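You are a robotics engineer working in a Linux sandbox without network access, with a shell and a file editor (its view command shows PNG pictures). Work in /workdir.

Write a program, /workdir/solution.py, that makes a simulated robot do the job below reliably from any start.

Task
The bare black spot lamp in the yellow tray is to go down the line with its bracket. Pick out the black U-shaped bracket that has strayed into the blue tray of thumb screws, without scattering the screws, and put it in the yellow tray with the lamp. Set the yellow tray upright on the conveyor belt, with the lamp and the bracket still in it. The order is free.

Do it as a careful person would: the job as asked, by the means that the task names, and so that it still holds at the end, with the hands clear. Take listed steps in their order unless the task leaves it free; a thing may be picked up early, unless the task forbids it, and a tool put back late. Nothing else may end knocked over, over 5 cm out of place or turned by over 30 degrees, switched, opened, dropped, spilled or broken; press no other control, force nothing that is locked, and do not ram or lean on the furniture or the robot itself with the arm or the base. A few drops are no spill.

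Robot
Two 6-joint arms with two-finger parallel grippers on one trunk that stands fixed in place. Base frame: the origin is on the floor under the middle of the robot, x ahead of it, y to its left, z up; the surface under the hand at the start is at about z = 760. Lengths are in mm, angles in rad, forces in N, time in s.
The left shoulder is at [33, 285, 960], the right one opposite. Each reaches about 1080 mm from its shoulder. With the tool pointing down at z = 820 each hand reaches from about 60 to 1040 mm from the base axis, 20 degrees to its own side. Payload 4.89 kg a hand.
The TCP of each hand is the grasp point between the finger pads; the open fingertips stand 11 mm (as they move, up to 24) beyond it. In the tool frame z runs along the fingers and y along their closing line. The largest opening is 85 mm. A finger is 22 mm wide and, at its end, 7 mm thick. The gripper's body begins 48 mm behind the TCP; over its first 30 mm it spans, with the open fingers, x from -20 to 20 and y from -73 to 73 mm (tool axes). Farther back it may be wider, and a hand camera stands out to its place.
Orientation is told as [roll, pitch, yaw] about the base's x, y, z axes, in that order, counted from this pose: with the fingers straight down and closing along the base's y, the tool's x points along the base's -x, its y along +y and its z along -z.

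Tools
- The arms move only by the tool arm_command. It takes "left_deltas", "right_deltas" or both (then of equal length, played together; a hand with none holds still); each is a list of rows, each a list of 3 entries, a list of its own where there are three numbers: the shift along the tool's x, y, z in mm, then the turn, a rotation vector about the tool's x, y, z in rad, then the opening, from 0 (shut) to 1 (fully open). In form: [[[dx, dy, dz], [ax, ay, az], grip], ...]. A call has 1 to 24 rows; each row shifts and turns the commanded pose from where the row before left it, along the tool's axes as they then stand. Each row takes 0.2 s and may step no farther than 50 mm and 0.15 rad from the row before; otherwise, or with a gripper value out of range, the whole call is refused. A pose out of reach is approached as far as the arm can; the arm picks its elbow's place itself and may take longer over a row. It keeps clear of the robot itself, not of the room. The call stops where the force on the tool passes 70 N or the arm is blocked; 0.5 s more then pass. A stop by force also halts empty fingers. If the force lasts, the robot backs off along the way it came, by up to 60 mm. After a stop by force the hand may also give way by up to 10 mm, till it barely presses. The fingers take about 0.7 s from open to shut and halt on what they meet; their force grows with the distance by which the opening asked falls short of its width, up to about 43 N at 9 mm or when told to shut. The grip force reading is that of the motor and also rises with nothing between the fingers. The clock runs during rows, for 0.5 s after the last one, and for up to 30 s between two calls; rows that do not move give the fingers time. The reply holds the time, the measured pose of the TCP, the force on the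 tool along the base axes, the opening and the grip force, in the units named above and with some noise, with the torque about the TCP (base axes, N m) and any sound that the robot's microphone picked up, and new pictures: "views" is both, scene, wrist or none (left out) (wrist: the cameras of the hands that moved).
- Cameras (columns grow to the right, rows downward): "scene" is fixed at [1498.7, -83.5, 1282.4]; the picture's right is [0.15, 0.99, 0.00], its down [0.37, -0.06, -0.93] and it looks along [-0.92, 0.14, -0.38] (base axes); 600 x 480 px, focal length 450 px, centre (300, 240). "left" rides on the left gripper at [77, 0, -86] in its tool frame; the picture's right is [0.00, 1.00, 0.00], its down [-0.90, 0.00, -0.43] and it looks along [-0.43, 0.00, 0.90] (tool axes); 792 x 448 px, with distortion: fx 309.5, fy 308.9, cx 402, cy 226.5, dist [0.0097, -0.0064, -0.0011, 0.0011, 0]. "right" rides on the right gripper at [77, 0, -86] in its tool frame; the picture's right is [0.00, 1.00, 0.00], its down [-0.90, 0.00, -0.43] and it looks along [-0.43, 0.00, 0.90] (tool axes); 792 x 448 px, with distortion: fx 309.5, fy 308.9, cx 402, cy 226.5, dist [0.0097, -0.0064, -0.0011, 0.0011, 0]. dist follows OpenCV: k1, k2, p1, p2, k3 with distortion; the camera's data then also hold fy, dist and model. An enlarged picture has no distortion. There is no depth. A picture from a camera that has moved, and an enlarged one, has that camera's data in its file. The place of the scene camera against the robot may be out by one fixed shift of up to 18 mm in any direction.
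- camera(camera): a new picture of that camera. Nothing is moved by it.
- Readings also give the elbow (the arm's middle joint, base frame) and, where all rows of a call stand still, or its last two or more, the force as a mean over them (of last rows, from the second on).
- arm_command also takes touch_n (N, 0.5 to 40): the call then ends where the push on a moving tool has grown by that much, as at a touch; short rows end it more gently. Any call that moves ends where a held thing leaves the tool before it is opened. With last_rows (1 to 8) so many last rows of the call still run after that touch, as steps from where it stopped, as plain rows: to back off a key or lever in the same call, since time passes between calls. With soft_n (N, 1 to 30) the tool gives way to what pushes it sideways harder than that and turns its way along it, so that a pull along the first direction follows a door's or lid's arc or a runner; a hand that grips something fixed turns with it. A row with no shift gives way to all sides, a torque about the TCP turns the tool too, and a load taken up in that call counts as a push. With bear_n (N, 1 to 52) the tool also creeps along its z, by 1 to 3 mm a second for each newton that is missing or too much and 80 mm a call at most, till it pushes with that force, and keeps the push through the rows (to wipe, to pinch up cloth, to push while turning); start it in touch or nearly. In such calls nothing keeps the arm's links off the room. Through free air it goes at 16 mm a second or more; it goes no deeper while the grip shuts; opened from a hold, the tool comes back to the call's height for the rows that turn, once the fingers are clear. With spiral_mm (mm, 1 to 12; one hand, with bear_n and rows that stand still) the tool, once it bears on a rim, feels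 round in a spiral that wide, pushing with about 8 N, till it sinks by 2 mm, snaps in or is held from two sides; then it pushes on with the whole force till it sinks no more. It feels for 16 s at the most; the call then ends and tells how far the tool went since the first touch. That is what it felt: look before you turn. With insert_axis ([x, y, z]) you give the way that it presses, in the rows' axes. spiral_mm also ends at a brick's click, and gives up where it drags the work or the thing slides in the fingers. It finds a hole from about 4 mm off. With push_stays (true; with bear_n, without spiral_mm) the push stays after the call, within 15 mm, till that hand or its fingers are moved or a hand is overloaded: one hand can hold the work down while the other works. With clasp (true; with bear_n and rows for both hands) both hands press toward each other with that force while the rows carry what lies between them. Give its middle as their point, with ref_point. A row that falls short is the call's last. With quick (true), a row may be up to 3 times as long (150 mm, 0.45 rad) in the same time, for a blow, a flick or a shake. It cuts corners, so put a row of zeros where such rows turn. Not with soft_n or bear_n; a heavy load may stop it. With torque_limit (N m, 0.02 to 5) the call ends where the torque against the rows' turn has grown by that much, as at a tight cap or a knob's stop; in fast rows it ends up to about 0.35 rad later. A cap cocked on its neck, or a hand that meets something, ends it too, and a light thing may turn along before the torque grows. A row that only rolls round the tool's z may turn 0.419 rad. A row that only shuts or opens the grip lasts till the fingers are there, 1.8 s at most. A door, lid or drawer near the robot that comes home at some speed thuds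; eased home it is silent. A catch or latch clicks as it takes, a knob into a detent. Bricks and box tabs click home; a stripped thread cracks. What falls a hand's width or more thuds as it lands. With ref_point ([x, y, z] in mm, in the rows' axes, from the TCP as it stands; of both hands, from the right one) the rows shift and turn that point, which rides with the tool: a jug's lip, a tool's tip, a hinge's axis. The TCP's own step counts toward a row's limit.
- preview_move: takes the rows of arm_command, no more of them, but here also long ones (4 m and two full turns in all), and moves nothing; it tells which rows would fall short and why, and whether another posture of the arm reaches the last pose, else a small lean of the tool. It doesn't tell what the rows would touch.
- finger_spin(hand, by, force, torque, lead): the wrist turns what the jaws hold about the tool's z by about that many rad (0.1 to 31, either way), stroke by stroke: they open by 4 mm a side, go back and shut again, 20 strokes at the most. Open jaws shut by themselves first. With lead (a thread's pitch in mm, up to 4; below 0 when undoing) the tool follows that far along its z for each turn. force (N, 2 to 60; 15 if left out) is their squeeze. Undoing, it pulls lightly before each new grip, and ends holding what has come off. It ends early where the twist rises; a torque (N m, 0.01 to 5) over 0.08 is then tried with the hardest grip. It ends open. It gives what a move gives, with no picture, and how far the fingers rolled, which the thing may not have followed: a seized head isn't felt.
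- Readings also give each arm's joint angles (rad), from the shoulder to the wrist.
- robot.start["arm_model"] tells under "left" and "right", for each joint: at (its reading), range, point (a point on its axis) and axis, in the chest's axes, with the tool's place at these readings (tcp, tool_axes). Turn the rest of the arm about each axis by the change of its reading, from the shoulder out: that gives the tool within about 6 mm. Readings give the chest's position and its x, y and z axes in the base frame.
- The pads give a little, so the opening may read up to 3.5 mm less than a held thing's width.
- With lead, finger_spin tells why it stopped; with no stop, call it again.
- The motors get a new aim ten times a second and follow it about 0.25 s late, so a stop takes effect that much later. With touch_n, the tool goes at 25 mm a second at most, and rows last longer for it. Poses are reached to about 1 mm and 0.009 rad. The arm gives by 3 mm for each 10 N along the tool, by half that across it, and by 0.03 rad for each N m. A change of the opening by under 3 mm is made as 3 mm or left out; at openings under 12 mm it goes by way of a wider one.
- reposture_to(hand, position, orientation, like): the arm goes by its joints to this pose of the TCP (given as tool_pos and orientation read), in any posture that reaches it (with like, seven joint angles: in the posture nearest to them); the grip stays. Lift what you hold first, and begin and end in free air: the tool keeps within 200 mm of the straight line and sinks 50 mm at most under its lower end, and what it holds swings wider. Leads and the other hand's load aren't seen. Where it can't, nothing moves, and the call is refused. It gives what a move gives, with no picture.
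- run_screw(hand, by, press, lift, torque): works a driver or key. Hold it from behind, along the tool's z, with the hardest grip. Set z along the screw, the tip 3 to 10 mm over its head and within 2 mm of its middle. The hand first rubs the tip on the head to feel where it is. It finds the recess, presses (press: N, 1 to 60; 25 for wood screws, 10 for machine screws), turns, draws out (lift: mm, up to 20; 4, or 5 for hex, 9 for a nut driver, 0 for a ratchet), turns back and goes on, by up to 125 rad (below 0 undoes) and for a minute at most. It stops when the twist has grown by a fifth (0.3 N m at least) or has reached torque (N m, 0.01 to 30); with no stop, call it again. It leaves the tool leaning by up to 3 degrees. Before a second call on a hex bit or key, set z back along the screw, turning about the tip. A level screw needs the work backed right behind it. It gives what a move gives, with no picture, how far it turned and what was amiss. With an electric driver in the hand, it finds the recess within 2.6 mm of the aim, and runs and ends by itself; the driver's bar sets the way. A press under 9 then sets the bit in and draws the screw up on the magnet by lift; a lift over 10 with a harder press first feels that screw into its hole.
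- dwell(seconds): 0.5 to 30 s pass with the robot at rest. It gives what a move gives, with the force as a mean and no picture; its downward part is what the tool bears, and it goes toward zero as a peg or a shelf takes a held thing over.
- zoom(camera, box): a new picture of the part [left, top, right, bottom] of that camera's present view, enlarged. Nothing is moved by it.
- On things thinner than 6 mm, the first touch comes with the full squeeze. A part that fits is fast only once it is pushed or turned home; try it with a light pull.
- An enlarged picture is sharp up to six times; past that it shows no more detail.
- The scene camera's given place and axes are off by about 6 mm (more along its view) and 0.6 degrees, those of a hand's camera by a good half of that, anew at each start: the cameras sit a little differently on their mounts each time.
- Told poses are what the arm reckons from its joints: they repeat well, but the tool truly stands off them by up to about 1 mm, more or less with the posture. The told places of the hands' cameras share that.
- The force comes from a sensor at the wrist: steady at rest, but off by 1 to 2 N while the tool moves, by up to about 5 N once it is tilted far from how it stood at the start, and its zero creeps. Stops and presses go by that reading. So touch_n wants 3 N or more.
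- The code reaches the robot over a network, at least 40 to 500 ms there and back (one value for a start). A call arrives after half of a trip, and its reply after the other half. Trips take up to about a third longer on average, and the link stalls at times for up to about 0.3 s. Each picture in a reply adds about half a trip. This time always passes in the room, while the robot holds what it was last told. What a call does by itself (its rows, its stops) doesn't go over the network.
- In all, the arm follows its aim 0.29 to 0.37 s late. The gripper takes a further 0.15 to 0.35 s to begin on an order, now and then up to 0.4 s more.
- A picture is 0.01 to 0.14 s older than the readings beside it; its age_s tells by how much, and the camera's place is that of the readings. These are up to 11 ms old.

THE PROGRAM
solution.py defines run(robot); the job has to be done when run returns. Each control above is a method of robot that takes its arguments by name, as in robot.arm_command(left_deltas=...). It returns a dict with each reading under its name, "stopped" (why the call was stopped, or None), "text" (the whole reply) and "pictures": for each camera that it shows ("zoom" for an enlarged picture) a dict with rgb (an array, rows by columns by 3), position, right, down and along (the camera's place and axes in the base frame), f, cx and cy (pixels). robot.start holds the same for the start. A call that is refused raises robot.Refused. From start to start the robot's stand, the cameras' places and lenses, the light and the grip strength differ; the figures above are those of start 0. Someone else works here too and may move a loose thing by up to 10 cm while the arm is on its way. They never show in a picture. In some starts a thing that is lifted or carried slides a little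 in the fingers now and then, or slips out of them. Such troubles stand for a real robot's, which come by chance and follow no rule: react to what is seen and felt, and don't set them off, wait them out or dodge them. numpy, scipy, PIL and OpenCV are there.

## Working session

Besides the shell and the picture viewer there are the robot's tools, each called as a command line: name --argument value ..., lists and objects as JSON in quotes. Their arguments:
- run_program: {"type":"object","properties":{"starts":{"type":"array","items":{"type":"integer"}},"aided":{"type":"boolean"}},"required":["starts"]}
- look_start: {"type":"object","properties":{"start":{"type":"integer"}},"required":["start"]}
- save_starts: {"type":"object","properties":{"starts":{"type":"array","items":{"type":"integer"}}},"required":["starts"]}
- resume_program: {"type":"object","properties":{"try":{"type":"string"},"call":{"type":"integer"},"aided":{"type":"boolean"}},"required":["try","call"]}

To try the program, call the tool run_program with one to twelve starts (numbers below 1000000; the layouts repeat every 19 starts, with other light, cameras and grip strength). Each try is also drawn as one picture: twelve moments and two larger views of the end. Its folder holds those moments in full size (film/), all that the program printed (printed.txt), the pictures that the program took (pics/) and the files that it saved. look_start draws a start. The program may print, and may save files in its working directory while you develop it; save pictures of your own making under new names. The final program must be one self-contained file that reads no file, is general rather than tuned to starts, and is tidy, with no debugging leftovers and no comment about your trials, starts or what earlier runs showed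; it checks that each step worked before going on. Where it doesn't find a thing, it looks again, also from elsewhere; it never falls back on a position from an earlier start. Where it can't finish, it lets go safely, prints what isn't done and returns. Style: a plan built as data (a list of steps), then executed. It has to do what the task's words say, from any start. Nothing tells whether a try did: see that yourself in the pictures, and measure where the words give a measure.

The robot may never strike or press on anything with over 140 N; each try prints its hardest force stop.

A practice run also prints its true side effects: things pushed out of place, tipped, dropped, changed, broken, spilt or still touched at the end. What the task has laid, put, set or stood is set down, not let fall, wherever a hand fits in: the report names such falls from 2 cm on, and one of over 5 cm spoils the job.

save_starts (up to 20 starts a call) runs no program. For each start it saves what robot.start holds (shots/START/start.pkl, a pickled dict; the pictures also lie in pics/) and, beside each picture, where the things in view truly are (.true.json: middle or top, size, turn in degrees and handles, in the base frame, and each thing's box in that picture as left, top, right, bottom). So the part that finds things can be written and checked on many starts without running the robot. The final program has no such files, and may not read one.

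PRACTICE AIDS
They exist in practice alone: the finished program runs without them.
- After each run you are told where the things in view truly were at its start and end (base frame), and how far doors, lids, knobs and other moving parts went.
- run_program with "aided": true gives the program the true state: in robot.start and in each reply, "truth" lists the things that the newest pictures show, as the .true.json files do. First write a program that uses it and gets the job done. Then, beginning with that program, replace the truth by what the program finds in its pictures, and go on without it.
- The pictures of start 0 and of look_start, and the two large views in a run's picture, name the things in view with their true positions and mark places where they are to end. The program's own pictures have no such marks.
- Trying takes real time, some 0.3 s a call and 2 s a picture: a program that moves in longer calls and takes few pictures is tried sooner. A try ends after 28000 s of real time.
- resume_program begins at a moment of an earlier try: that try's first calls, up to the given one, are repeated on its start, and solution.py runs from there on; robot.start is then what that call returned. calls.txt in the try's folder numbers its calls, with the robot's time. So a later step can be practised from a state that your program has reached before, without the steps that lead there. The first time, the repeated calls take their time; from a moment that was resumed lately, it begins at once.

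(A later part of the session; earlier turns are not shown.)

```bash
cd /workdir; cat dev/mk.sh; wc -l dev/part1.py dev/part2.py; cat dev/part1.py
```

```text
#!/bin/sh
cd /workdir; cat dev/part1.py dev/part2.py > dev/core.py
if [ "$1" = final ]; then cp dev/core.py solution.py; else cat dev/core.py dev/wrap.py $1 > solution.py; fi
python3 -m py_compile solution.py
  453 dev/part1.py
  685 dev/part2.py
 1138 total
"""Puts the stray bracket into the yellow tray and sets that tray on the conveyor belt.

The right hand picks the bracket and stands it beside the lamp; then both hands carry the tray by
two opposite walls. Things are found by fitting their outlines to the pictures of the hand cameras.
The job is the list PLAN. Every step checks its own result; after a setback the hands let go safely
and the plan starts over with fresh looks, leaving out what is already done.

Lengths are in mm and angles in rad. A pose is a 4 x 4 matrix in the base frame.
"""
from collections import namedtuple
from itertools import product

import cv2
import numpy as np
from scipy.spatial.transform import Rotation

# ------------------------------------------------------------------------------------ dimensions

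BENCH_Z = 760.0                          # top of the bench and of the belt
FLOOR_Z = BENCH_Z + 4.0                  # floor of a tray that stands on them
BELT_WIDTH = 210.0

TRAY_RIM = np.array([95.0, 110.0])       # half sizes of the yellow tray: at its rim,
TRAY_FOOT = np.array([80.0, 95.0])       # and at its foot
TRAY_HEIGHT = 55.0
TRAY_LIP = 9.0                           # width of the rolled rim
WALL_SLOPE = 0.15                        # outward lean of its walls

BRACKET_LENGTH, BRACKET_WIDTH, SHEET = 76.0, 29.0, 1.5
LAMP_CORE = 22.0                         # radius of a disc that fits in a lamp but not in the bracket

FULL_OPENING = 85.0
FINGERTIP = 24.0                         # how far the shut fingertips stand beyond the TCP
WRIST = 242.0                            # from the TCP back to the wrist's centre
REACH = 900.0                            # from the shoulder to the wrist's centre, elbow still bent
CAMERA = np.array([77.0, 0.0, -86.0])    # a hand camera's place in the tool frame

HANDS = ("left", "right")
SIDE = {"left": 1.0, "right": -1.0}
UP = np.array([0.0, 0.0, 1.0])
FINGERS_DOWN = np.diag([-1.0, 1.0, -1.0])

# -------------------------------------------------------------------------------------- settings

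TRAVEL_Z = BENCH_Z + 130.0               # an empty hand's TCP clears the trays at this height
LIFT = 105.0                             # a carried thing clears them when raised this far,
SAGGING_LIFT = 180.0                     # and a tray that hangs from one hand when raised this far
PINCH_ROOM, RELEASE_ROOM = 32.0, 24.0    # how much wider than a thing the fingers open
HOLD_DEPTH = 5.0                         # how far the TCP goes below the middle of the tray's lip
TOUCH, FIRM_TOUCH = 3.5, 10.0            # N
PARKING = {"left": (450.0, 580.0, 1150.0), "right": (500.0, -560.0, 1150.0)}
# Points that wide views are aimed at, and where the camera stands from a point for close ones.
BENCH_LOOKOUTS = [(560.0, -80.0), (560.0, 200.0), (600.0, -380.0), (800.0, -80.0), (420.0, -80.0)]
BELT_LOOKOUTS = [(870.0, -40.0), (950.0, -150.0), (760.0, 60.0)]
STEEP_VIEWS = [(-55.0, -90.0, 280.0), (-55.0, 10.0, 280.0)]
SLANT_VIEWS = [(-55.0, 200.0, 300.0), (-230.0, 0.0, 300.0), (-55.0, -200.0, 300.0)]
WIDE_VIEW, TRAY_VIEW = (-90.0, 0.0, 460.0), (-70.0, 0.0, 340.0)
PASSES = 8                               # how often the plan may start over


class Setback(Exception):
    """A step did not have the effect that it should have."""


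# -------------------------------------------------------------------------------------- geometry

def make_pose(position=(0.0, 0.0, 0.0), axes=np.eye(3)):
    pose = np.eye(4)
    pose[:3, :3], pose[:3, 3] = axes, position
    return pose


def turn(roll=0.0, pitch=0.0, yaw=0.0):
    return Rotation.from_euler("xyz", [roll, pitch, yaw]).as_matrix()


def hand_pose(position, roll=0.0, pitch=0.0, yaw=0.0):
    return make_pose(position, turn(roll, pitch, yaw) @ FINGERS_DOWN)


def shifted(pose, shift):
    return make_pose(pose[:3, 3] + shift, pose[:3, :3])


def at_height(pose, z):
    return shifted(pose, UP * (z - pose[2, 3]))


def backed_off(pose, distance):
    return shifted(pose, -distance * pose[:3, 2])


def placed(pose, points):
    return np.asarray(points, float) @ pose[:3, :3].T + pose[:3, 3]


def inverse(pose):
    return np.linalg.inv(pose)


def rotation_between(a, b):
    return Rotation.from_matrix(a[:3, :3].T @ b[:3, :3]).as_rotvec()


def apart(a, b):
    """The distance and the angle between two poses."""
    return np.linalg.norm(a[:3, 3] - b[:3, 3]), np.linalg.norm(rotation_between(a, b))


def between(a, b, share):
    axes = a[:3, :3] @ Rotation.from_rotvec(share * rotation_between(a, b)).as_matrix()
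    return make_pose(a[:3, 3] + share * (b[:3, 3] - a[:3, 3]), axes)


def heading(pose):
    return np.arctan2(pose[1, 0], pose[0, 0])


def tilt(pose):
    return np.arccos(np.clip(abs(pose[2, 2]), 0.0, 1.0))


def grid(xs, ys, z):
    x, y = np.meshgrid(xs, ys, indexing="ij")
    return np.stack([x, y, np.full(x.shape, float(z))], axis=-1)


def rounded_rectangle(half, radius, z):
    arcs = [np.array([sx, sy]) * (half - radius) + radius * np.array([np.cos(a), np.sin(a)])
            for quarter, (sx, sy) in enumerate([(1, 1), (-1, 1), (-1, -1), (1, -1)])
            for a in (quarter + np.linspace(0.0, 1.0, 5)) * np.pi / 2]
    return np.column_stack([arcs, np.full(len(arcs), z)])


# ---------------------------------------------------------------------------------------- shapes

def bracket_plates():
    """The web and the two legs: x runs along the web, y across it and z up the legs."""
    x, y = BRACKET_LENGTH / 2, BRACKET_WIDTH / 2
    web = np.array([[-x, -y, SHEET / 2], [x, -y, SHEET / 2], [x, y, SHEET / 2], [-x, y, SHEET / 2]])
    edge = [(y, 0.0), (y, 17.0), (10.5, 24.0), (8.0, 33.0)]
    edge += [(11.0 * np.cos(a), 45.0 + 11.0 * np.sin(a)) for a in np.linspace(-0.75, 1.35, 6)]
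    outline = edge + [(-across, up) for across, up in reversed(edge)]
    legs = [np.array([(side * (x - SHEET / 2), across, up) for across, up in outline])
            for side in (-1, 1)]
    return [web] + legs


def bracket_probes():
    """Points on the bracket and points just beside it, for a quick first search."""
    on = [(x, y, 0.0) for x in (-34, -9, 0, 9, 34) for y in (-10, 10)]
    off = [(x, y, 0.0) for x in (-30, -10, 10, 30) for y in (-21, 21)]
    for x in (-37, 37):
        on += [(x, y, z) for y, z in ((-9, 12), (9, 12), (0, 22), (0, 33), (-6, 47), (6, 47))]
        off += [(x, y, z) for y, z in ((-16, 32), (16, 32), (-17, 48), (17, 48), (0, 63))]
    off += [(0, 0, 45), (-15, 0, 45), (15, 0, 45)]
    return np.array(on, float), np.array(off, float)


BRACKET_PLATES = bracket_plates()
BRACKET_POINTS = np.vstack([np.linspace(a, b, 2 + int(np.linalg.norm(b - a) / 5.0))
                            for plate in BRACKET_PLATES for a, b in zip(plate, np.roll(plate, 1, axis=0))])
BRACKET_PROBES = bracket_probes()
BRACKET_MIDDLE = np.array([0.0, 0.0, 14.0])
# How it can rest (on its web, on its edge, on a leg) and after what turn it looks the same again.
BRACKET_RESTS = [(np.eye(4), np.pi),
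                 (make_pose(UP * BRACKET_WIDTH / 2, turn(roll=np.pi / 2)), 2 * np.pi),
                 (make_pose(UP * BRACKET_LENGTH / 2, turn(pitch=np.pi / 2)), 2 * np.pi)]
# Where it can be pinched: the point, the closing line, the thickness there and how unwelcome it is.
BRACKET_PINCHES = [((side * 37.25, 0, 40), (1, 0, 0), SHEET, 5.0) for side in (-1, 1)] \
    + [((0, 0, SHEET / 2), (0, 0, 1), SHEET, 0.0)] \
    + [((side * 33, 0, 9), (0, 1, 0), BRACKET_WIDTH, 25.0) for side in (-1, 1)]

TRAY_POINTS = np.vstack([rounded_rectangle(TRAY_RIM - 2.0, 21.0, TRAY_HEIGHT),
                         rounded_rectangle(TRAY_RIM, 23.0, TRAY_HEIGHT - 5.0),
                         rounded_rectangle(TRAY_FOOT, 12.0, 0.0)])
TRAY_PROBES = [np.array([(*(half * (u, v)), TRAY_HEIGHT) for u, v in product(np.linspace(-1, 1, 9), repeat=2)
                         if max(abs(u), abs(v)) == 1 and min(abs(u), abs(v)) < 1])
               for half in (TRAY_RIM - 9.0, TRAY_RIM + 9.0)]
FLOOR_GRID = grid(np.arange(-120.0, 121.0, 2.0), np.arange(-120.0, 121.0, 2.0), 0.0)
ON_FLOOR = np.all(abs(FLOOR_GRID[..., :2]) < TRAY_FOOT, axis=-1)


def meets_tray_wall(tray, points):
    """Whether a body with these corners would stand in the yellow tray's wall."""
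    local = placed(inverse(tray), points)
    low = local[local[:, 2] < TRAY_HEIGHT + 3.0]
    beyond = (abs(low[:, :2]) - TRAY_FOOT - WALL_SLOPE * low[:, 2:]).max(axis=1)
    return bool(np.any(beyond > -4.0) and np.any(beyond < TRAY_LIP))


def finger_parts(gap):
    """The corners of each finger and of the links that carry it, in the tool frame."""
    tip, pad = FINGERTIP - 13.0 * (gap / FULL_OPENING) ** 2, gap / 2
    finger = [(11, pad, tip), (11, pad + 7, tip), (12, pad, tip - 45), (13, pad + 16, tip - 42)]
    links = [(18, pad, tip - 42), (14, pad + 24, tip - 42), (20, 42 + 0.7 * pad, -56), (20, 0.5 * pad, -56)]
    return [np.array([(sx * x, side * y, z) for x, y, z in section for sx in (-1, 1)], float)
            for section in (finger, links) for side in (-1, 1)]


# -------------------------------------------------------------------------------------- pictures

def ramp(values, low, high):
    return np.clip((values - low) / (high - low), 0.0, 1.0).astype(np.float32)


def disc(diameter):
    size = 2 * int(diameter / 2) + 1
    return cv2.getStructuringElement(cv2.MORPH_ELLIPSE, (size, size))


def depth_inside(mask):
    """For each cell of a mask, the distance to the nearest cell outside it."""
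    return cv2.distanceTransform(mask.astype(np.uint8), cv2.DIST_L2, 5)


def hull(pixels):
    return cv2.convexHull(pixels.astype(np.float32))[:, 0]


class View:
    """One picture of a hand camera, as maps from 0 to 1 of the colours that matter."""

    def __init__(self, picture, tool, gap, depth_error):
        self.camera = picture
        self.axes = np.array([picture["right"], picture["down"], picture["along"]], float)
        self.position = picture["position"] + depth_error * self.axes[2]
        rgb = cv2.GaussianBlur(picture["rgb"].astype(np.float32), (0, 0), 0.7)
        red, green, blue = cv2.split(rgb)
        bright = rgb.max(axis=2)
        lit = ramp(bright, 18.0, 30.0)
        self.yellow = lit * ramp((np.minimum(red * 1.05, green * 1.3) - blue) / (bright + 5), 0.25, 0.45) \
            * ramp(red / (green + 1), 0.85, 1.0) * ramp(green / (red + 1), 0.45, 0.6)
        self.blue = ramp(bright, 45.0, 75.0) * ramp((blue - np.maximum(red, green)) / (bright + 5), 0.1, 0.25)
        self.green = ramp((green - np.maximum(red, 0.9 * blue)) / (bright + 5), 0.08, 0.16)
        self.lush = self.green * (green - blue) / (bright + 5)
        # Black things are much darker than their surroundings, or grey where they glint.
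        around = cv2.morphologyEx(cv2.medianBlur(bright.astype(np.uint8), 15), cv2.MORPH_CLOSE,
                                  np.ones((91, 91), np.uint8)).astype(np.float32)
        dark = ramp(bright / np.minimum(around + 1, 130.0), 0.56, 0.32) * (1 - self.green * lit)
        grey = ramp((bright - rgb.min(axis=2)) / (bright + 5), 0.26, 0.14) * ramp(bright, 190.0, 150.0)
        self.black = np.maximum(dark, grey)
        self.clear = np.ones(bright.shape, np.float32)
        for part in finger_parts(gap):
            self.cover(placed(tool, part), margin=16)
        # Black things less the lamps, which are the bulky ones away from the blue trays.
        radius = LAMP_CORE * picture["f"] * -self.axes[2, 2] / max(self.position[2] - FLOOR_Z - TRAY_HEIGHT, 40.0)
        solid = cv2.morphologyEx((self.black * self.clear > 0.4).astype(np.uint8), cv2.MORPH_CLOSE, disc(4))
        core = (depth_inside(solid) > radius) & (cv2.blur(self.blue, (181, 181)) < 0.08)
        self.slender = self.black * (depth_inside(~core) > 1.25 * radius)

    def cover(self, points, margin):
        """Marks the part of the picture that a thing in front hides."""
        outline = np.round(hull(self.project(points))).astype(np.int32)
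        cv2.fillConvexPoly(self.clear, outline, 0.0)
        cv2.polylines(self.clear, [outline], True, 0.0, 2 * margin)

    def project(self, points):
        local = (points - self.position) @ self.axes.T
        depth = np.maximum(local[..., 2], 10.0)
        x, y = np.clip(local[..., 0] / depth, -2.0, 2.0), np.clip(local[..., 1] / depth, -2.0, 2.0)
        k1, k2, p1, p2, k3 = self.camera.get("dist", np.zeros(5))
        r2 = np.minimum(x * x + y * y, 3.0)
        radial = 1 + r2 * (k1 + r2 * (k2 + r2 * k3))
        x, y = (x * radial + 2 * p1 * x * y + p2 * (r2 + 2 * x * x),
                y * radial + 2 * p2 * x * y + p1 * (r2 + 2 * y * y))
        fx = self.camera["f"]
        return np.stack([self.camera["cx"] - 0.5 + fx * x,
                         self.camera["cy"] - 0.5 + self.camera.get("fy", fx) * y], axis=-1)

    def pixels_per_mm(self, point):
        return self.camera["f"] / max((point - self.position) @ self.axes[2], 50.0)

    def sample(self, image, points):
        """The image's values at a 2-d array of points; 0 where the point cannot be seen."""
        pixels = self.project(points).astype(np.float32)
        return cv2.remap(image * self.clear, pixels, None, cv2.INTER_LINEAR)

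    def contrast(self, inner, outer, polygons, band, solid):
        """The mean of one map inside the polygons, less that of another in a band around them."""
        corners = np.vstack(polygons)
        size = 2 * int(np.clip(band, 1, 40)) + 1
        low = np.floor(corners.min(axis=0)).astype(int) - size
        high = np.ceil(corners.max(axis=0)).astype(int) + size
        start, end = np.maximum(low, 0), np.minimum(high, inner.shape[::-1])
        if np.any(end <= start) or np.prod(high - low) > 8 * inner.size:
            return 0.0
        shape = np.zeros((high - low)[::-1], np.uint8)
        for polygon in polygons:
            cv2.fillPoly(shape, [np.round((polygon - low) * 16).astype(np.int32)], 255, cv2.LINE_AA, 4)
        shape = shape.astype(np.float32)
        edge = shape - cv2.blur(shape, (size, size))
        window = np.s_[start[1]:end[1], start[0]:end[0]]
        part = np.s_[start[1] - low[1]:end[1] - low[1], start[0] - low[0]:end[0] - low[0]]
        means = []
        for image, weight in ((inner, np.maximum(edge, 0) + solid * shape), (outer, np.maximum(-edge, 0))):
            seen = weight[part] * self.clear[window]
            if seen.sum() < 0.2 * weight.sum():
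                return 0.0
            means.append(float((seen * image[window]).sum() / seen.sum()))
        return means[0] - means[1]


# --------------------------------------------------------------------------------------- finding

Fit = namedtuple("Fit", "score pose")
NO_FIT = Fit(0.0, None)
SURE, LIKELY, POSSIBLE, FAINT = 0.62, 0.55, 0.42, 0.3          # scores of a fit
# What a fit may change, out of x, y, z and the turns about them.
STANDING, UPRIGHT, FREE = (0, 1, 5), (0, 1, 2, 5), (0, 1, 2, 3, 4, 5)


def climb(score, pose, freedoms, step, lever, finest=0.4):
    """Shifts and turns a pose, in ever smaller steps, for as long as its score grows."""
    ways = [np.eye(6)[i] for i in freedoms]
    if freedoms == FREE:
        ways += [(np.eye(6)[i] + sign * np.eye(6)[j]) * 0.7
                 for i, j in ((0, 2), (1, 2), (0, 4), (1, 3), (2, 3), (2, 4)) for sign in (-1, 1)]
    best = Fit(score(pose), pose)
    while step >= finest:
        before = best.score
        for way, sign in product(ways, (-step, step)):
            spin = Rotation.from_rotvec(sign * way[3:] / lever).as_matrix()
            trial = make_pose(best.pose[:3, 3] + sign * way[:3], spin @ best.pose[:3, :3])
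            best = max(best, Fit(score(trial), trial), key=lambda fit: fit.score)
        if best.score < before + 0.002:
            step /= 2
    return best


def best_fit(fits):
    return max(fits, key=lambda fit: fit.score, default=NO_FIT)


def bracket_score(views, pose, band=4.0):
    """How well the bracket's outline fits. A view that sees its plates edge-on counts for little."""
    plates = [placed(pose, plate) for plate in BRACKET_PLATES]
    sunk = max(0.0, BENCH_Z - 6.0 - min(plate[:, 2].min() for plate in plates))
    scores = [view.contrast(view.slender, view.black, [view.project(plate) for plate in plates],
                            band * view.pixels_per_mm(pose[:3, 3]), solid=0.3) for view in views]
    rays = np.array([view.position - pose[:3, 3] for view in views]) @ pose[:3, :3]
    facing = 1.02 - rays[:, 1] ** 2 / (rays ** 2).sum(axis=1)
    return np.average(scores, weights=facing) - 0.02 * sunk


def fit_bracket(views, pose, freedoms=STANDING):
    pose = climb(lambda p: bracket_score(views, p, 8.0), pose, freedoms, 4.0, 40.0, finest=2.0).pose
    return climb(lambda p: bracket_score(views, p), pose, freedoms, 2.0, 40.0)


def guesses(views, images, probes, rest, yaws, places):
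    """For each yaw, the few places where most probes on a shape show it and most beside it do not."""
    on, off = probes
    for yaw in yaws:
        turned = make_pose(axes=turn(yaw=yaw)) @ rest
        points = places[:, None] + placed(turned, np.vstack([on, off]))
        values = sum(view.sample(image - 0.5, points) for view, image in zip(views, images))
        scores = values[:, :len(on)].mean(axis=1) - values[:, len(on):].mean(axis=1)
        for _ in range(3):
            place = places[scores.argmax()]
            yield shifted(turned, place)
            scores[np.linalg.norm(places - place, axis=1) < 20.0] = -np.inf


def search_bracket(views, area):
    """The best fit of the bracket over an area, given as an array of points at floor height."""
    if len(area):
        near_black = [view.sample(cv2.dilate(view.slender, disc(15)), area[:, None])[:, 0] > 0.5 for view in views]
        area = area[np.mean(near_black, axis=0) > 0.3]
    if not len(area):
        return NO_FIT
    images = [cv2.GaussianBlur(view.slender, (0, 0), 1.5) for view in views]
    fits = []
    for rest, period in BRACKET_RESTS:
        poses = guesses(views, images, BRACKET_PROBES, rest, np.arange(0.0, period, np.pi / 12), area)
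        poses = sorted(poses, key=lambda pose: -bracket_score(views, pose, 8.0))
        fits += [fit_bracket(views, pose) for pose in poses[:4]]
    fits.sort(key=lambda fit: -fit.score)
    if len(views) > 1 and fits[0].score < SURE:
        leaning = best_fit(fit_bracket(views, fit.pose, FREE) for fit in fits[:6])
        if leaning.score > fits[0].score + 0.08:
            return leaning
    return fits[0]


def area_around(point, radius, spacing=4.0):
    steps = np.arange(-radius, radius + 1.0, spacing)
    area = grid(point[0] + steps, point[1] + steps, FLOOR_Z).reshape(-1, 3)
    return area[np.linalg.norm(area[:, :2] - point[:2], axis=1) <= radius]


def bench_grid(z, spacing):
    return grid(np.arange(200.0, 1200.0, spacing), np.arange(-800.0, 800.0, spacing), z)


def largest_patch(mask):
    count, labels, stats, _ = cv2.connectedComponentsWithStats(mask.astype(np.uint8))
    return labels == 1 + stats[1:, cv2.CC_STAT_AREA].argmax() if count > 1 else labels > 0


def screw_tray_area(view):
    """The inside of the blue tray whose floor shows; a tray heaped with parts has no such area."""
    points = bench_grid(FLOOR_Z, 4.0)
    blue = cv2.blur(view.sample(view.blue, points), (45, 45))
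    seen = cv2.blur(view.sample(view.clear, points), (45, 45))
    inside = largest_patch(blue > 0.36 * seen + 0.02).astype(np.uint8)
    if inside.any():
        cv2.fillConvexPoly(inside, cv2.convexHull(cv2.findNonZero(inside)), 1)
    return points[inside > 0]


def tray_score(views, pose, band=8.0):
    points = placed(pose, TRAY_POINTS)
    return np.mean([view.contrast(view.yellow, view.yellow, [hull(view.project(points))],
                                  band * view.pixels_per_mm(pose[:3, 3]), solid=0.0) for view in views])


def fit_tray(views, pose, freedoms=STANDING):
    pose = climb(lambda p: tray_score(views, p, 18.0), pose, freedoms, 6.0, 110.0, finest=3.0).pose
    return climb(lambda p: tray_score(views, p), pose, freedoms, 2.0, 110.0)


def search_tray(view):
    """The best fit of the yellow tray, upright, to the largest yellow patch."""
    points = bench_grid(BENCH_Z + TRAY_HEIGHT, 2.0)
    yellow = (view.sample(view.yellow, points) > 0.5).astype(np.uint8)
    patch = points[largest_patch(cv2.morphologyEx(yellow, cv2.MORPH_OPEN, disc(6)))]
    if len(patch) < 1500:
        return NO_FIT
    places = area_around(patch.mean(axis=0), 110.0, 8.0) + UP * (BENCH_Z - FLOOR_Z)
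    poses = guesses([view], [view.yellow], TRAY_PROBES, np.eye(4), np.arange(0.0, np.pi, np.pi / 24), places)
    poses = sorted(poses, key=lambda pose: -tray_score([view], pose, 18.0))
    fits = [fit_tray([view], pose, UPRIGHT) for pose in poses[:3]]
    return best_fit(fit for fit in fits if -20.0 < fit.pose[2, 3] - BENCH_Z < 90.0)


def search_belt(view):
    """The belt's frame: origin on its middle line, y along it. It is a lusher green than the mat."""
    green = (view.green > 0.5) & (view.clear > 0)
    if green.sum() < 5000:
        return NO_FIT
    level, _ = cv2.threshold((255 * np.clip(view.lush[green], 0, 1)).astype(np.uint8), 0, 255, cv2.THRESH_OTSU)
    lush = (255 * view.lush > level).astype(np.float32) * green
    across, width, band = np.arange(300.0, 1300.0, 2.0), int(BELT_WIDTH / 2), 10
    fits = []
    for yaw in np.radians(np.arange(-20.0, 20.1, 0.5)):
        frame = make_pose(UP * BENCH_Z, turn(yaw=yaw))
        points = placed(frame, grid(across, np.arange(-600.0, 600.0, 8.0), 0.0))
        share = view.sample(lush, points).sum(axis=1) / (view.sample(green.astype(np.float32), points).sum(axis=1) + 3)
        kernel = np.r_[-np.ones(band), np.ones(band), np.full(width - 2 * band, 0.1), np.ones(band), -np.ones(band)]
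        scores = np.convolve(share, kernel / kernel[kernel > 0].sum(), "same")
        fits.append(Fit(scores.max(), frame @ make_pose([across[scores.argmax()], 0.0, 0.0])))
    return best_fit(fits)
```

```bash
cd /workdir; cat dev/part2.py | sed -n 1,345p
```

```text
# ------------------------------------------------------------------------------------------ arms

class Arms:
    """Straight moves between poses, the fingers and the hand cameras."""

    def __init__(self, robot):
        self.robot, self.readings = robot, robot.start
        self.aim = {hand: self.pose(hand) for hand in HANDS}
        self.opening = {hand: FULL_OPENING for hand in HANDS}
        self.depth_error = 0.0
        chest = make_pose(robot.start["chest position"], np.transpose(robot.start["chest axes"]))
        self.shoulder = {hand: placed(chest, robot.start["arm_model"][hand]["point"][0]) for hand in HANDS}

    def pose(self, hand):
        return hand_pose(self.readings[f"{hand}_tool_pos"], *self.readings[f"{hand}_orientation"])

    def gap(self, hand):
        return self.readings[f"{hand}_finger_gap"]

    def stretch(self, hand, pose):
        return np.linalg.norm(backed_off(pose, WRIST)[:3, 3] - self.shoulder[hand])

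    def follow(self, paths, touch=None):
        """Plays a list of poses for each given hand. Returns why it was stopped, or None."""
        for first in range(0, len(next(iter(paths.values()))), 24):
            parts = {hand: [self.aim[hand]] + path[first:first + 24] for hand, path in paths.items()}
            order = {f"{hand}_deltas": [[(inverse(a) @ b)[:3, 3].tolist(), rotation_between(a, b).tolist(),
                                         self.opening[hand] / FULL_OPENING] for a, b in zip(part, part[1:])]
                     for hand, part in parts.items()}
            if touch:
                order["touch_n"] = touch
            try:
                self.readings = self.robot.arm_command(**order)
            except self.robot.Refused as refusal:
                return f"refused: {refusal}"
            if self.readings["stopped"]:
                for hand, part in parts.items():
                    now = self.pose(hand)
                    nearest = min(part, key=lambda pose: np.dot(apart(pose, now), (1.0, 100.0)))
                    self.aim[hand] = make_pose(now[:3, 3], nearest[:3, :3])
                return self.readings["stopped"]
            self.aim.update({hand: part[-1] for hand, part in parts.items()})
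        return None

    def move(self, goals, step=45.0, touch=None):
        """Moves empty hands in straight lines. Returns why they were stopped, or None."""
        for _ in range(2):
            rows = max(rows_needed(self.aim[hand], goal, step) for hand, goal in goals.items())
            stopped = self.follow({hand: [between(self.aim[hand], goal, (i + 1) / rows) for i in range(rows)]
                                   for hand, goal in goals.items()}, touch)
            if stopped:
                return stopped
            astray = [hand for hand, goal in goals.items()
                      if np.any(np.array(apart(self.pose(hand), goal)) > (3.0, 0.025))]
            if not astray:
                return None
            self.aim.update({hand: self.pose(hand) for hand in astray})
        near = all(apart(self.pose(hand), goal)[0] < 6.0 for hand, goal in goals.items())
        return None if near else "the arm fell short"

    def rise(self, hands):
        """Draws hands that are low back along their fingers, to above the trays."""
        low = {hand: backed_off(self.aim[hand], (TRAVEL_Z - self.aim[hand][2, 3]) / -self.aim[hand][2, 2])
               for hand in hands if self.aim[hand][2, 3] < TRAVEL_Z - 15.0}
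        return self.move(low, step=20.0) if low else None

    def travel(self, goals, opening=FULL_OPENING):
        """Takes empty hands to poses above the trays."""
        stopped = self.rise(goals)
        self.opening.update({hand: opening for hand in goals})
        stopped = stopped or self.move(goals)
        if stopped:
            raise Setback(f"a hand did not get to its place: {stopped}")

    def park(self, hand):
        self.travel({hand: hand_pose(PARKING[hand])})

    def grip(self, hands, opening):
        self.opening.update({hand: opening for hand in hands})
        self.follow({hand: [self.aim[hand]] * 3 for hand in hands})

    def view(self):
        """What the right hand's camera sees."""
        picture = self.robot.camera(camera="right")["pictures"]["right"]
        return View(picture, self.pose("right"), self.gap("right"), self.depth_error)

    def calibrate(self, view, pose):
        """Moves the camera along its view until a thing seen at this pose stands on the bench."""
        error = (BENCH_Z - pose[2, 3]) / view.axes[2, 2]
        self.depth_error += error
        view.position = view.position + error * view.axes[2]
        return shifted(pose, error * view.axes[2])

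    def look_at(self, point, offset):
        """A view of a point on the bench, from as near the given offset from it as the arm gets."""
        camera = np.array([point[0], point[1], BENCH_Z]) + offset
        home = (self.shoulder["right"] - camera) * (1, 1, 0)
        for share in np.arange(0.0, 0.6, 0.01):
            place = camera + share * home
            pitch = min(0.0, 0.2 - np.arctan2(point[0] - place[0], offset[2]))
            pose = hand_pose(place, pitch=pitch) @ make_pose(-CAMERA)
            if self.stretch("right", pose) <= REACH - 15.0:
                break
        self.travel({"right": pose})
        return self.view()


def rows_needed(a, b, step):
    distance, angle = apart(a, b)
    return int(max(1, np.ceil(distance / step), np.ceil(angle / 0.13)))


class Load:
    """A thing in one or both hands. Its pose is reckoned from the hands."""

    def __init__(self, arms, name, pose, hands, thickness):
        self.arms, self.name, self.source, self.thickness = arms, name, pose, thickness
        self.holds = {hand: inverse(pose) @ arms.aim[hand] for hand in hands}

    @property
    def pose(self):
        hand, hold = next(iter(self.holds.items()))
        return self.arms.aim[hand] @ inverse(hold)

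    @property
    def lift(self):
        return SAGGING_LIFT if self.name == "tray" and len(self.holds) == 1 else LIFT

    def empty_hands(self):
        """The hands whose opening says that they do not hold the thing."""
        low, high = max(0.5, self.thickness - 4.0), self.thickness * 1.3 + 1.5
        return [hand for hand in self.holds if not low < self.arms.gap(hand) < high]

    def withdraw_empty_hand(self):
        """Takes a hand that has lost the thing out of the way, if the other one still holds it."""
        empty = self.empty_hands()
        if len(empty) != 1 or len(self.holds) != 2:
            return False
        del self.holds[empty[0]]
        self.arms.move({empty[0]: backed_off(self.arms.aim[empty[0]], 60.0)}, step=20.0)
        self.arms.park(empty[0])
        return True

    def carry(self, goal, step=25.0, touch=None):
        """Moves the thing in a straight line. Returns why it was stopped, or None."""
        start = self.pose
        rows = max(rows_needed(start @ hold, goal @ hold, step) for hold in self.holds.values())
        shares = np.arange(1, rows + 1) / rows
        if not touch:
            shares = np.sin(np.linspace(0.0, np.pi / 2, int(np.ceil(rows * np.pi / 2)) + 1)[1:]) ** 2
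        return self.arms.follow({hand: [between(start, goal, share) @ hold for share in shares]
                                 for hand, hold in self.holds.items()}, touch)

    def lower(self, goal, touch):
        """Lowers the thing until it touches. Returns how far over the goal that was, or None."""
        for height, step in ((12.0, 4.0), (-30.0, 2.0)):
            if self.pose[2, 3] > goal[2, 3] + height and self.carry(shifted(goal, UP * height), step, touch):
                return self.pose[2, 3] - goal[2, 3]
        return None

    def put_back(self):
        self.withdraw_empty_hand()
        above = shifted(self.source, UP * self.lift)
        self.carry(at_height(self.pose, max(self.pose[2, 3], above[2, 3])))
        self.carry(above)
        self.lower(self.source, FIRM_TOUCH if self.name == "tray" else TOUCH)

    def release(self):
        self.arms.grip(self.holds, min(self.thickness + RELEASE_ROOM, FULL_OPENING))
        self.arms.rise(self.holds)


# -------------------------------------------------------------------------------------- planning

def pinch_poses(bracket):
    """Every way to pinch the bracket from above, as (hand pose, thickness, cost)."""
    points = placed(bracket, BRACKET_POINTS)
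    for (point, line, thickness, cost), side, lean in product(BRACKET_PINCHES, (-1, 1), (0.0, -0.3, 0.3)):
        y = side * bracket[:3, :3] @ line
        if abs(y[2]) > 0.65:
            continue
        z = y[2] * y - UP
        z /= np.linalg.norm(z)
        pose = make_pose(placed(bracket, point), np.column_stack([np.cross(y, z), y, z]) @ turn(pitch=lean))
        pose = backed_off(pose, FINGERTIP - 16.0)
        lowest = min(placed(pose, part)[:, 2].min() for part in finger_parts(thickness + 12.0))
        pose = backed_off(pose, max(0.0, FLOOR_Z + 4.0 - lowest) / -pose[2, 2])
        x, y, z = placed(inverse(pose), points).T
        under_fingers = (abs(x) < 14) & (z < FINGERTIP + 2) & (abs(y) < (thickness + PINCH_ROOM) / 2 + 10)
        pinched = under_fingers & (abs(y) < thickness / 2 + 3)
        if pinched.any() and not (under_fingers & ~pinched).any() and z.min() > -42.0:
            overlap = FINGERTIP - z[pinched].min()
            yield pose, thickness, cost + 40 * abs(pose[2, 1]) + 50 * abs(lean) + 2 * max(0.0, 22.0 - overlap)


def hand_yaw(pose):
    return np.arctan2(-pose[0, 1], pose[1, 1])


def yaw_cost(pose):
    """The camera should stay on the robot's side of the hand, or on its right."""
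    return 25.0 * max(0.0, abs(hand_yaw(pose) - 0.4) - 1.2) + 2.0 * abs(hand_yaw(pose))


def bracket_mask(view, bracket):
    """The part of a picture that the bracket takes up, with a little to spare."""
    mask = np.zeros_like(view.black)
    for plate in BRACKET_PLATES:
        outline = np.round(view.project(placed(bracket, plate))).astype(np.int32)
        cv2.fillPoly(mask, [outline], 1.0)
        cv2.polylines(mask, [outline], True, 1.0, 7)
    return mask


def choose_pinch(arms, view, bracket, tray, middle, failed):
    """The pinch that keeps the fingers best off screws and walls, as (hand pose, thickness)."""
    others = view.black * (1 - bracket_mask(view, bracket))
    choices = []
    for pose, thickness, cost in pinch_poses(bracket):
        if arms.stretch("right", shifted(pose, UP * LIFT)) > REACH + 15.0 or abs(hand_yaw(pose) - 0.4) > 2.4:
            continue
        half = (thickness + PINCH_ROOM) / 2 + 9.0
        tips = placed(pose, grid(np.linspace(-13, 13, 7), np.linspace(-half, half, 13), FINGERTIP))
        depth = np.clip((FLOOR_Z + 40.0 - tips[..., 2].min()) / 30.0, 0.0, 1.0)
        tips[..., 2] = FLOOR_Z + 10.0
        cost += 80.0 * depth * view.sample(others, tips).mean() + yaw_cost(pose)
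        cost += 60.0 * meets_tray_wall(tray, placed(pose, np.vstack(finger_parts(thickness + PINCH_ROOM))))
        cost += 0.1 * np.linalg.norm(pose[:2, 3] - middle[:2])
        cost += 30.0 * sum(np.linalg.norm(pose[:3, 3] - other[:3, 3]) < 12.0 for other in failed)
        choices.append((cost, pose, thickness))
    if not choices:
        raise Setback("the bracket lies where the hand cannot pinch it")
    return min(choices, key=lambda choice: choice[0])[1:]


def tray_contents(view, tray):
    """Where the tray's floor is covered, on FLOOR_GRID. Thin wires are left out."""
    covered = ON_FLOOR & (view.sample(1 - view.yellow, placed(tray, FLOOR_GRID + UP * 15.0)) > 0.5)
    return cv2.morphologyEx(covered.astype(np.uint8), cv2.MORPH_OPEN, disc(3)) > 0


def bracket_shadow(view, tray, bracket):
    """The part of FLOOR_GRID that the bracket hides in this view."""
    return view.sample(bracket_mask(view, bracket), placed(tray, FLOOR_GRID + UP * 15.0)) > 0.5


def choose_rest(arms, load, tray, contents):
    """The pose for the held bracket on the tray's floor with the most room around it and the fingers."""
    free = ON_FLOOR & ~contents
    room = 2.0 * (depth_inside(free) - depth_inside(~free))
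    in_hand = inverse(load.holds["right"])
    fingers = finger_parts(load.thickness + RELEASE_ROOM)[:2]
    shape = np.vstack([placed(in_hand, BRACKET_POINTS), *fingers])
    places = FLOOR_GRID[14:-14:2, 14:-14:2].reshape(-1, 3)
    choices = []
    for yaw in np.arange(-np.pi, np.pi, np.pi / 8):
        hand = hand_pose((0, 0, 0), yaw=yaw)
        cells = np.round((places[:, None] + placed(hand, shape) + 120.0) / 2.0).astype(int).clip(0, 120)
        rooms = room[cells[..., 0], cells[..., 1]].min(axis=1)
        off_middle = np.linalg.norm((places + placed(hand @ in_hand, BRACKET_MIDDLE))[:, :2], axis=1)
        best = (rooms - 0.05 * off_middle).argmax()
        hand = tray @ shifted(hand, places[best])
        hand = shifted(hand, UP * (FLOOR_Z - placed(hand, shape)[:, 2].min()))
        if rooms[best] > -2.0 and arms.stretch("right", shifted(hand, UP * LIFT)) <= REACH + 15.0:
            choices.append((0.5 * yaw_cost(hand) - rooms[best], hand))
    if not choices:
        raise Setback("there is no room for the bracket in the yellow tray")
    return min(choices, key=lambda choice: choice[0])[1] @ in_hand


def wall_frame(tray):
    """The tray's pose turned by quarters so that its x points ahead, and its half length along y."""
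    quarters = int(np.round(heading(tray) / (np.pi / 2)))
    return tray @ make_pose(axes=turn(yaw=-quarters * np.pi / 2)), TRAY_RIM[1 - quarters % 2]


def wall_hold(hand, half, along, lean):
    """A hand's pose on the wall of its own side, in the tray's wall frame, with the pads flat on it."""
    side = SIDE[hand]
    axes = turn(roll=-side * WALL_SLOPE) @ turn(pitch=-lean) @ FINGERS_DOWN
    return backed_off(make_pose([along, side * (half - TRAY_LIP / 2), TRAY_HEIGHT - 2.5], axes), -HOLD_DEPTH)


def wall_choices(view, frame, half, blocked):
    """Where along the walls to hold the tray, best first: with both hands, or with either alone."""
    def cost(hand, along):
        xs, side = along + np.linspace(-16, 16, 9), SIDE[hand]
        inside = placed(frame, grid(xs, side * (half - np.linspace(14, 34, 6)), 40.0))
        outside = placed(frame, grid(xs, side * (half + np.linspace(6, 24, 6)), TRAY_HEIGHT))
        clutter = (view.sample(view.black * (1 - view.yellow), inside).mean()
                   + view.sample(1 - np.maximum(view.green, view.yellow), outside).mean())
        return 200 * max(0.0, clutter - 0.1) + 0.2 * abs(along) + 120 * blocked.count(hand)
    offsets = np.arange(-50.0, 51.0, 10.0)
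    costs = {(hand, along): cost(hand, along) for hand in HANDS for along in offsets}
    # The line between the holds should pass through the tray's middle.
    total, left, right = min((costs["left", a] + costs["right", b] + 0.4 * abs(a + b + 10), a, b)
                             for a, b in product(offsets, offsets))
    choices = [(total, {"left": left, "right": right})]
    for hand in HANDS:
        total, along = min((costs[hand, along] + abs(along) + 100, along) for along in offsets)
        choices.append((total, {hand: along}))
    return [places for _, places in sorted(choices, key=lambda choice: choice[0])]


def belt_room(view, belt, tray):
    """For places along the belt, how far it is seen to be clear to either side, but for the tray."""
    along = np.arange(-800.0, 800.0, 4.0)
    points = placed(belt, grid(np.arange(-92.0, 93.0, 4.0), along, 0.0))
    foreign = view.sample(1 - np.maximum(view.green, view.yellow), points) > 0.5
    foreign &= np.any(abs(placed(inverse(tray), points)[..., :2]) > TRAY_RIM + 10.0, axis=-1)
    blocked = cv2.morphologyEx(foreign.astype(np.uint8), cv2.MORPH_OPEN, np.ones((3, 3), np.uint8)).any(axis=0)
    blocked |= view.sample(view.clear, points).mean(axis=0) < 0.6
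    blocked[[0, -1]] = True
    return along, abs(along[:, None] - along[blocked]).min(axis=1)


# ----------------------------------------------------------------------------------------- steps

class Job:
    """What is known about the bench, and the steps that work on it."""

    def __init__(self, robot):
        self.arms = Arms(robot)
        self.load = None
        self.tray = self.belt = self.bracket = None
        self.tray_view = self.belt_view = self.bracket_view = None
        self.contents = self.screw_area = None
        self.bracket_last_seen = None
        self.bracket_plain_from_above = False
        self.wall_holds = self.belt_place = None
        self.failed_pinches, self.blocked_hands = [], []
        # A thing that fell is taken up and set down properly, even if it fell into its place.
        self.retakes = {"bracket": 0, "tray": 0}

    # What already holds

    def bracket_in_tray(self):
        if self.bracket is None:
            return False
        middle = placed(inverse(self.tray) @ self.bracket, BRACKET_MIDDLE)
        return bool(np.all(abs(middle[:2]) < TRAY_FOOT - 4.0) and middle[2] < TRAY_HEIGHT)

    def tray_on_belt(self):
```

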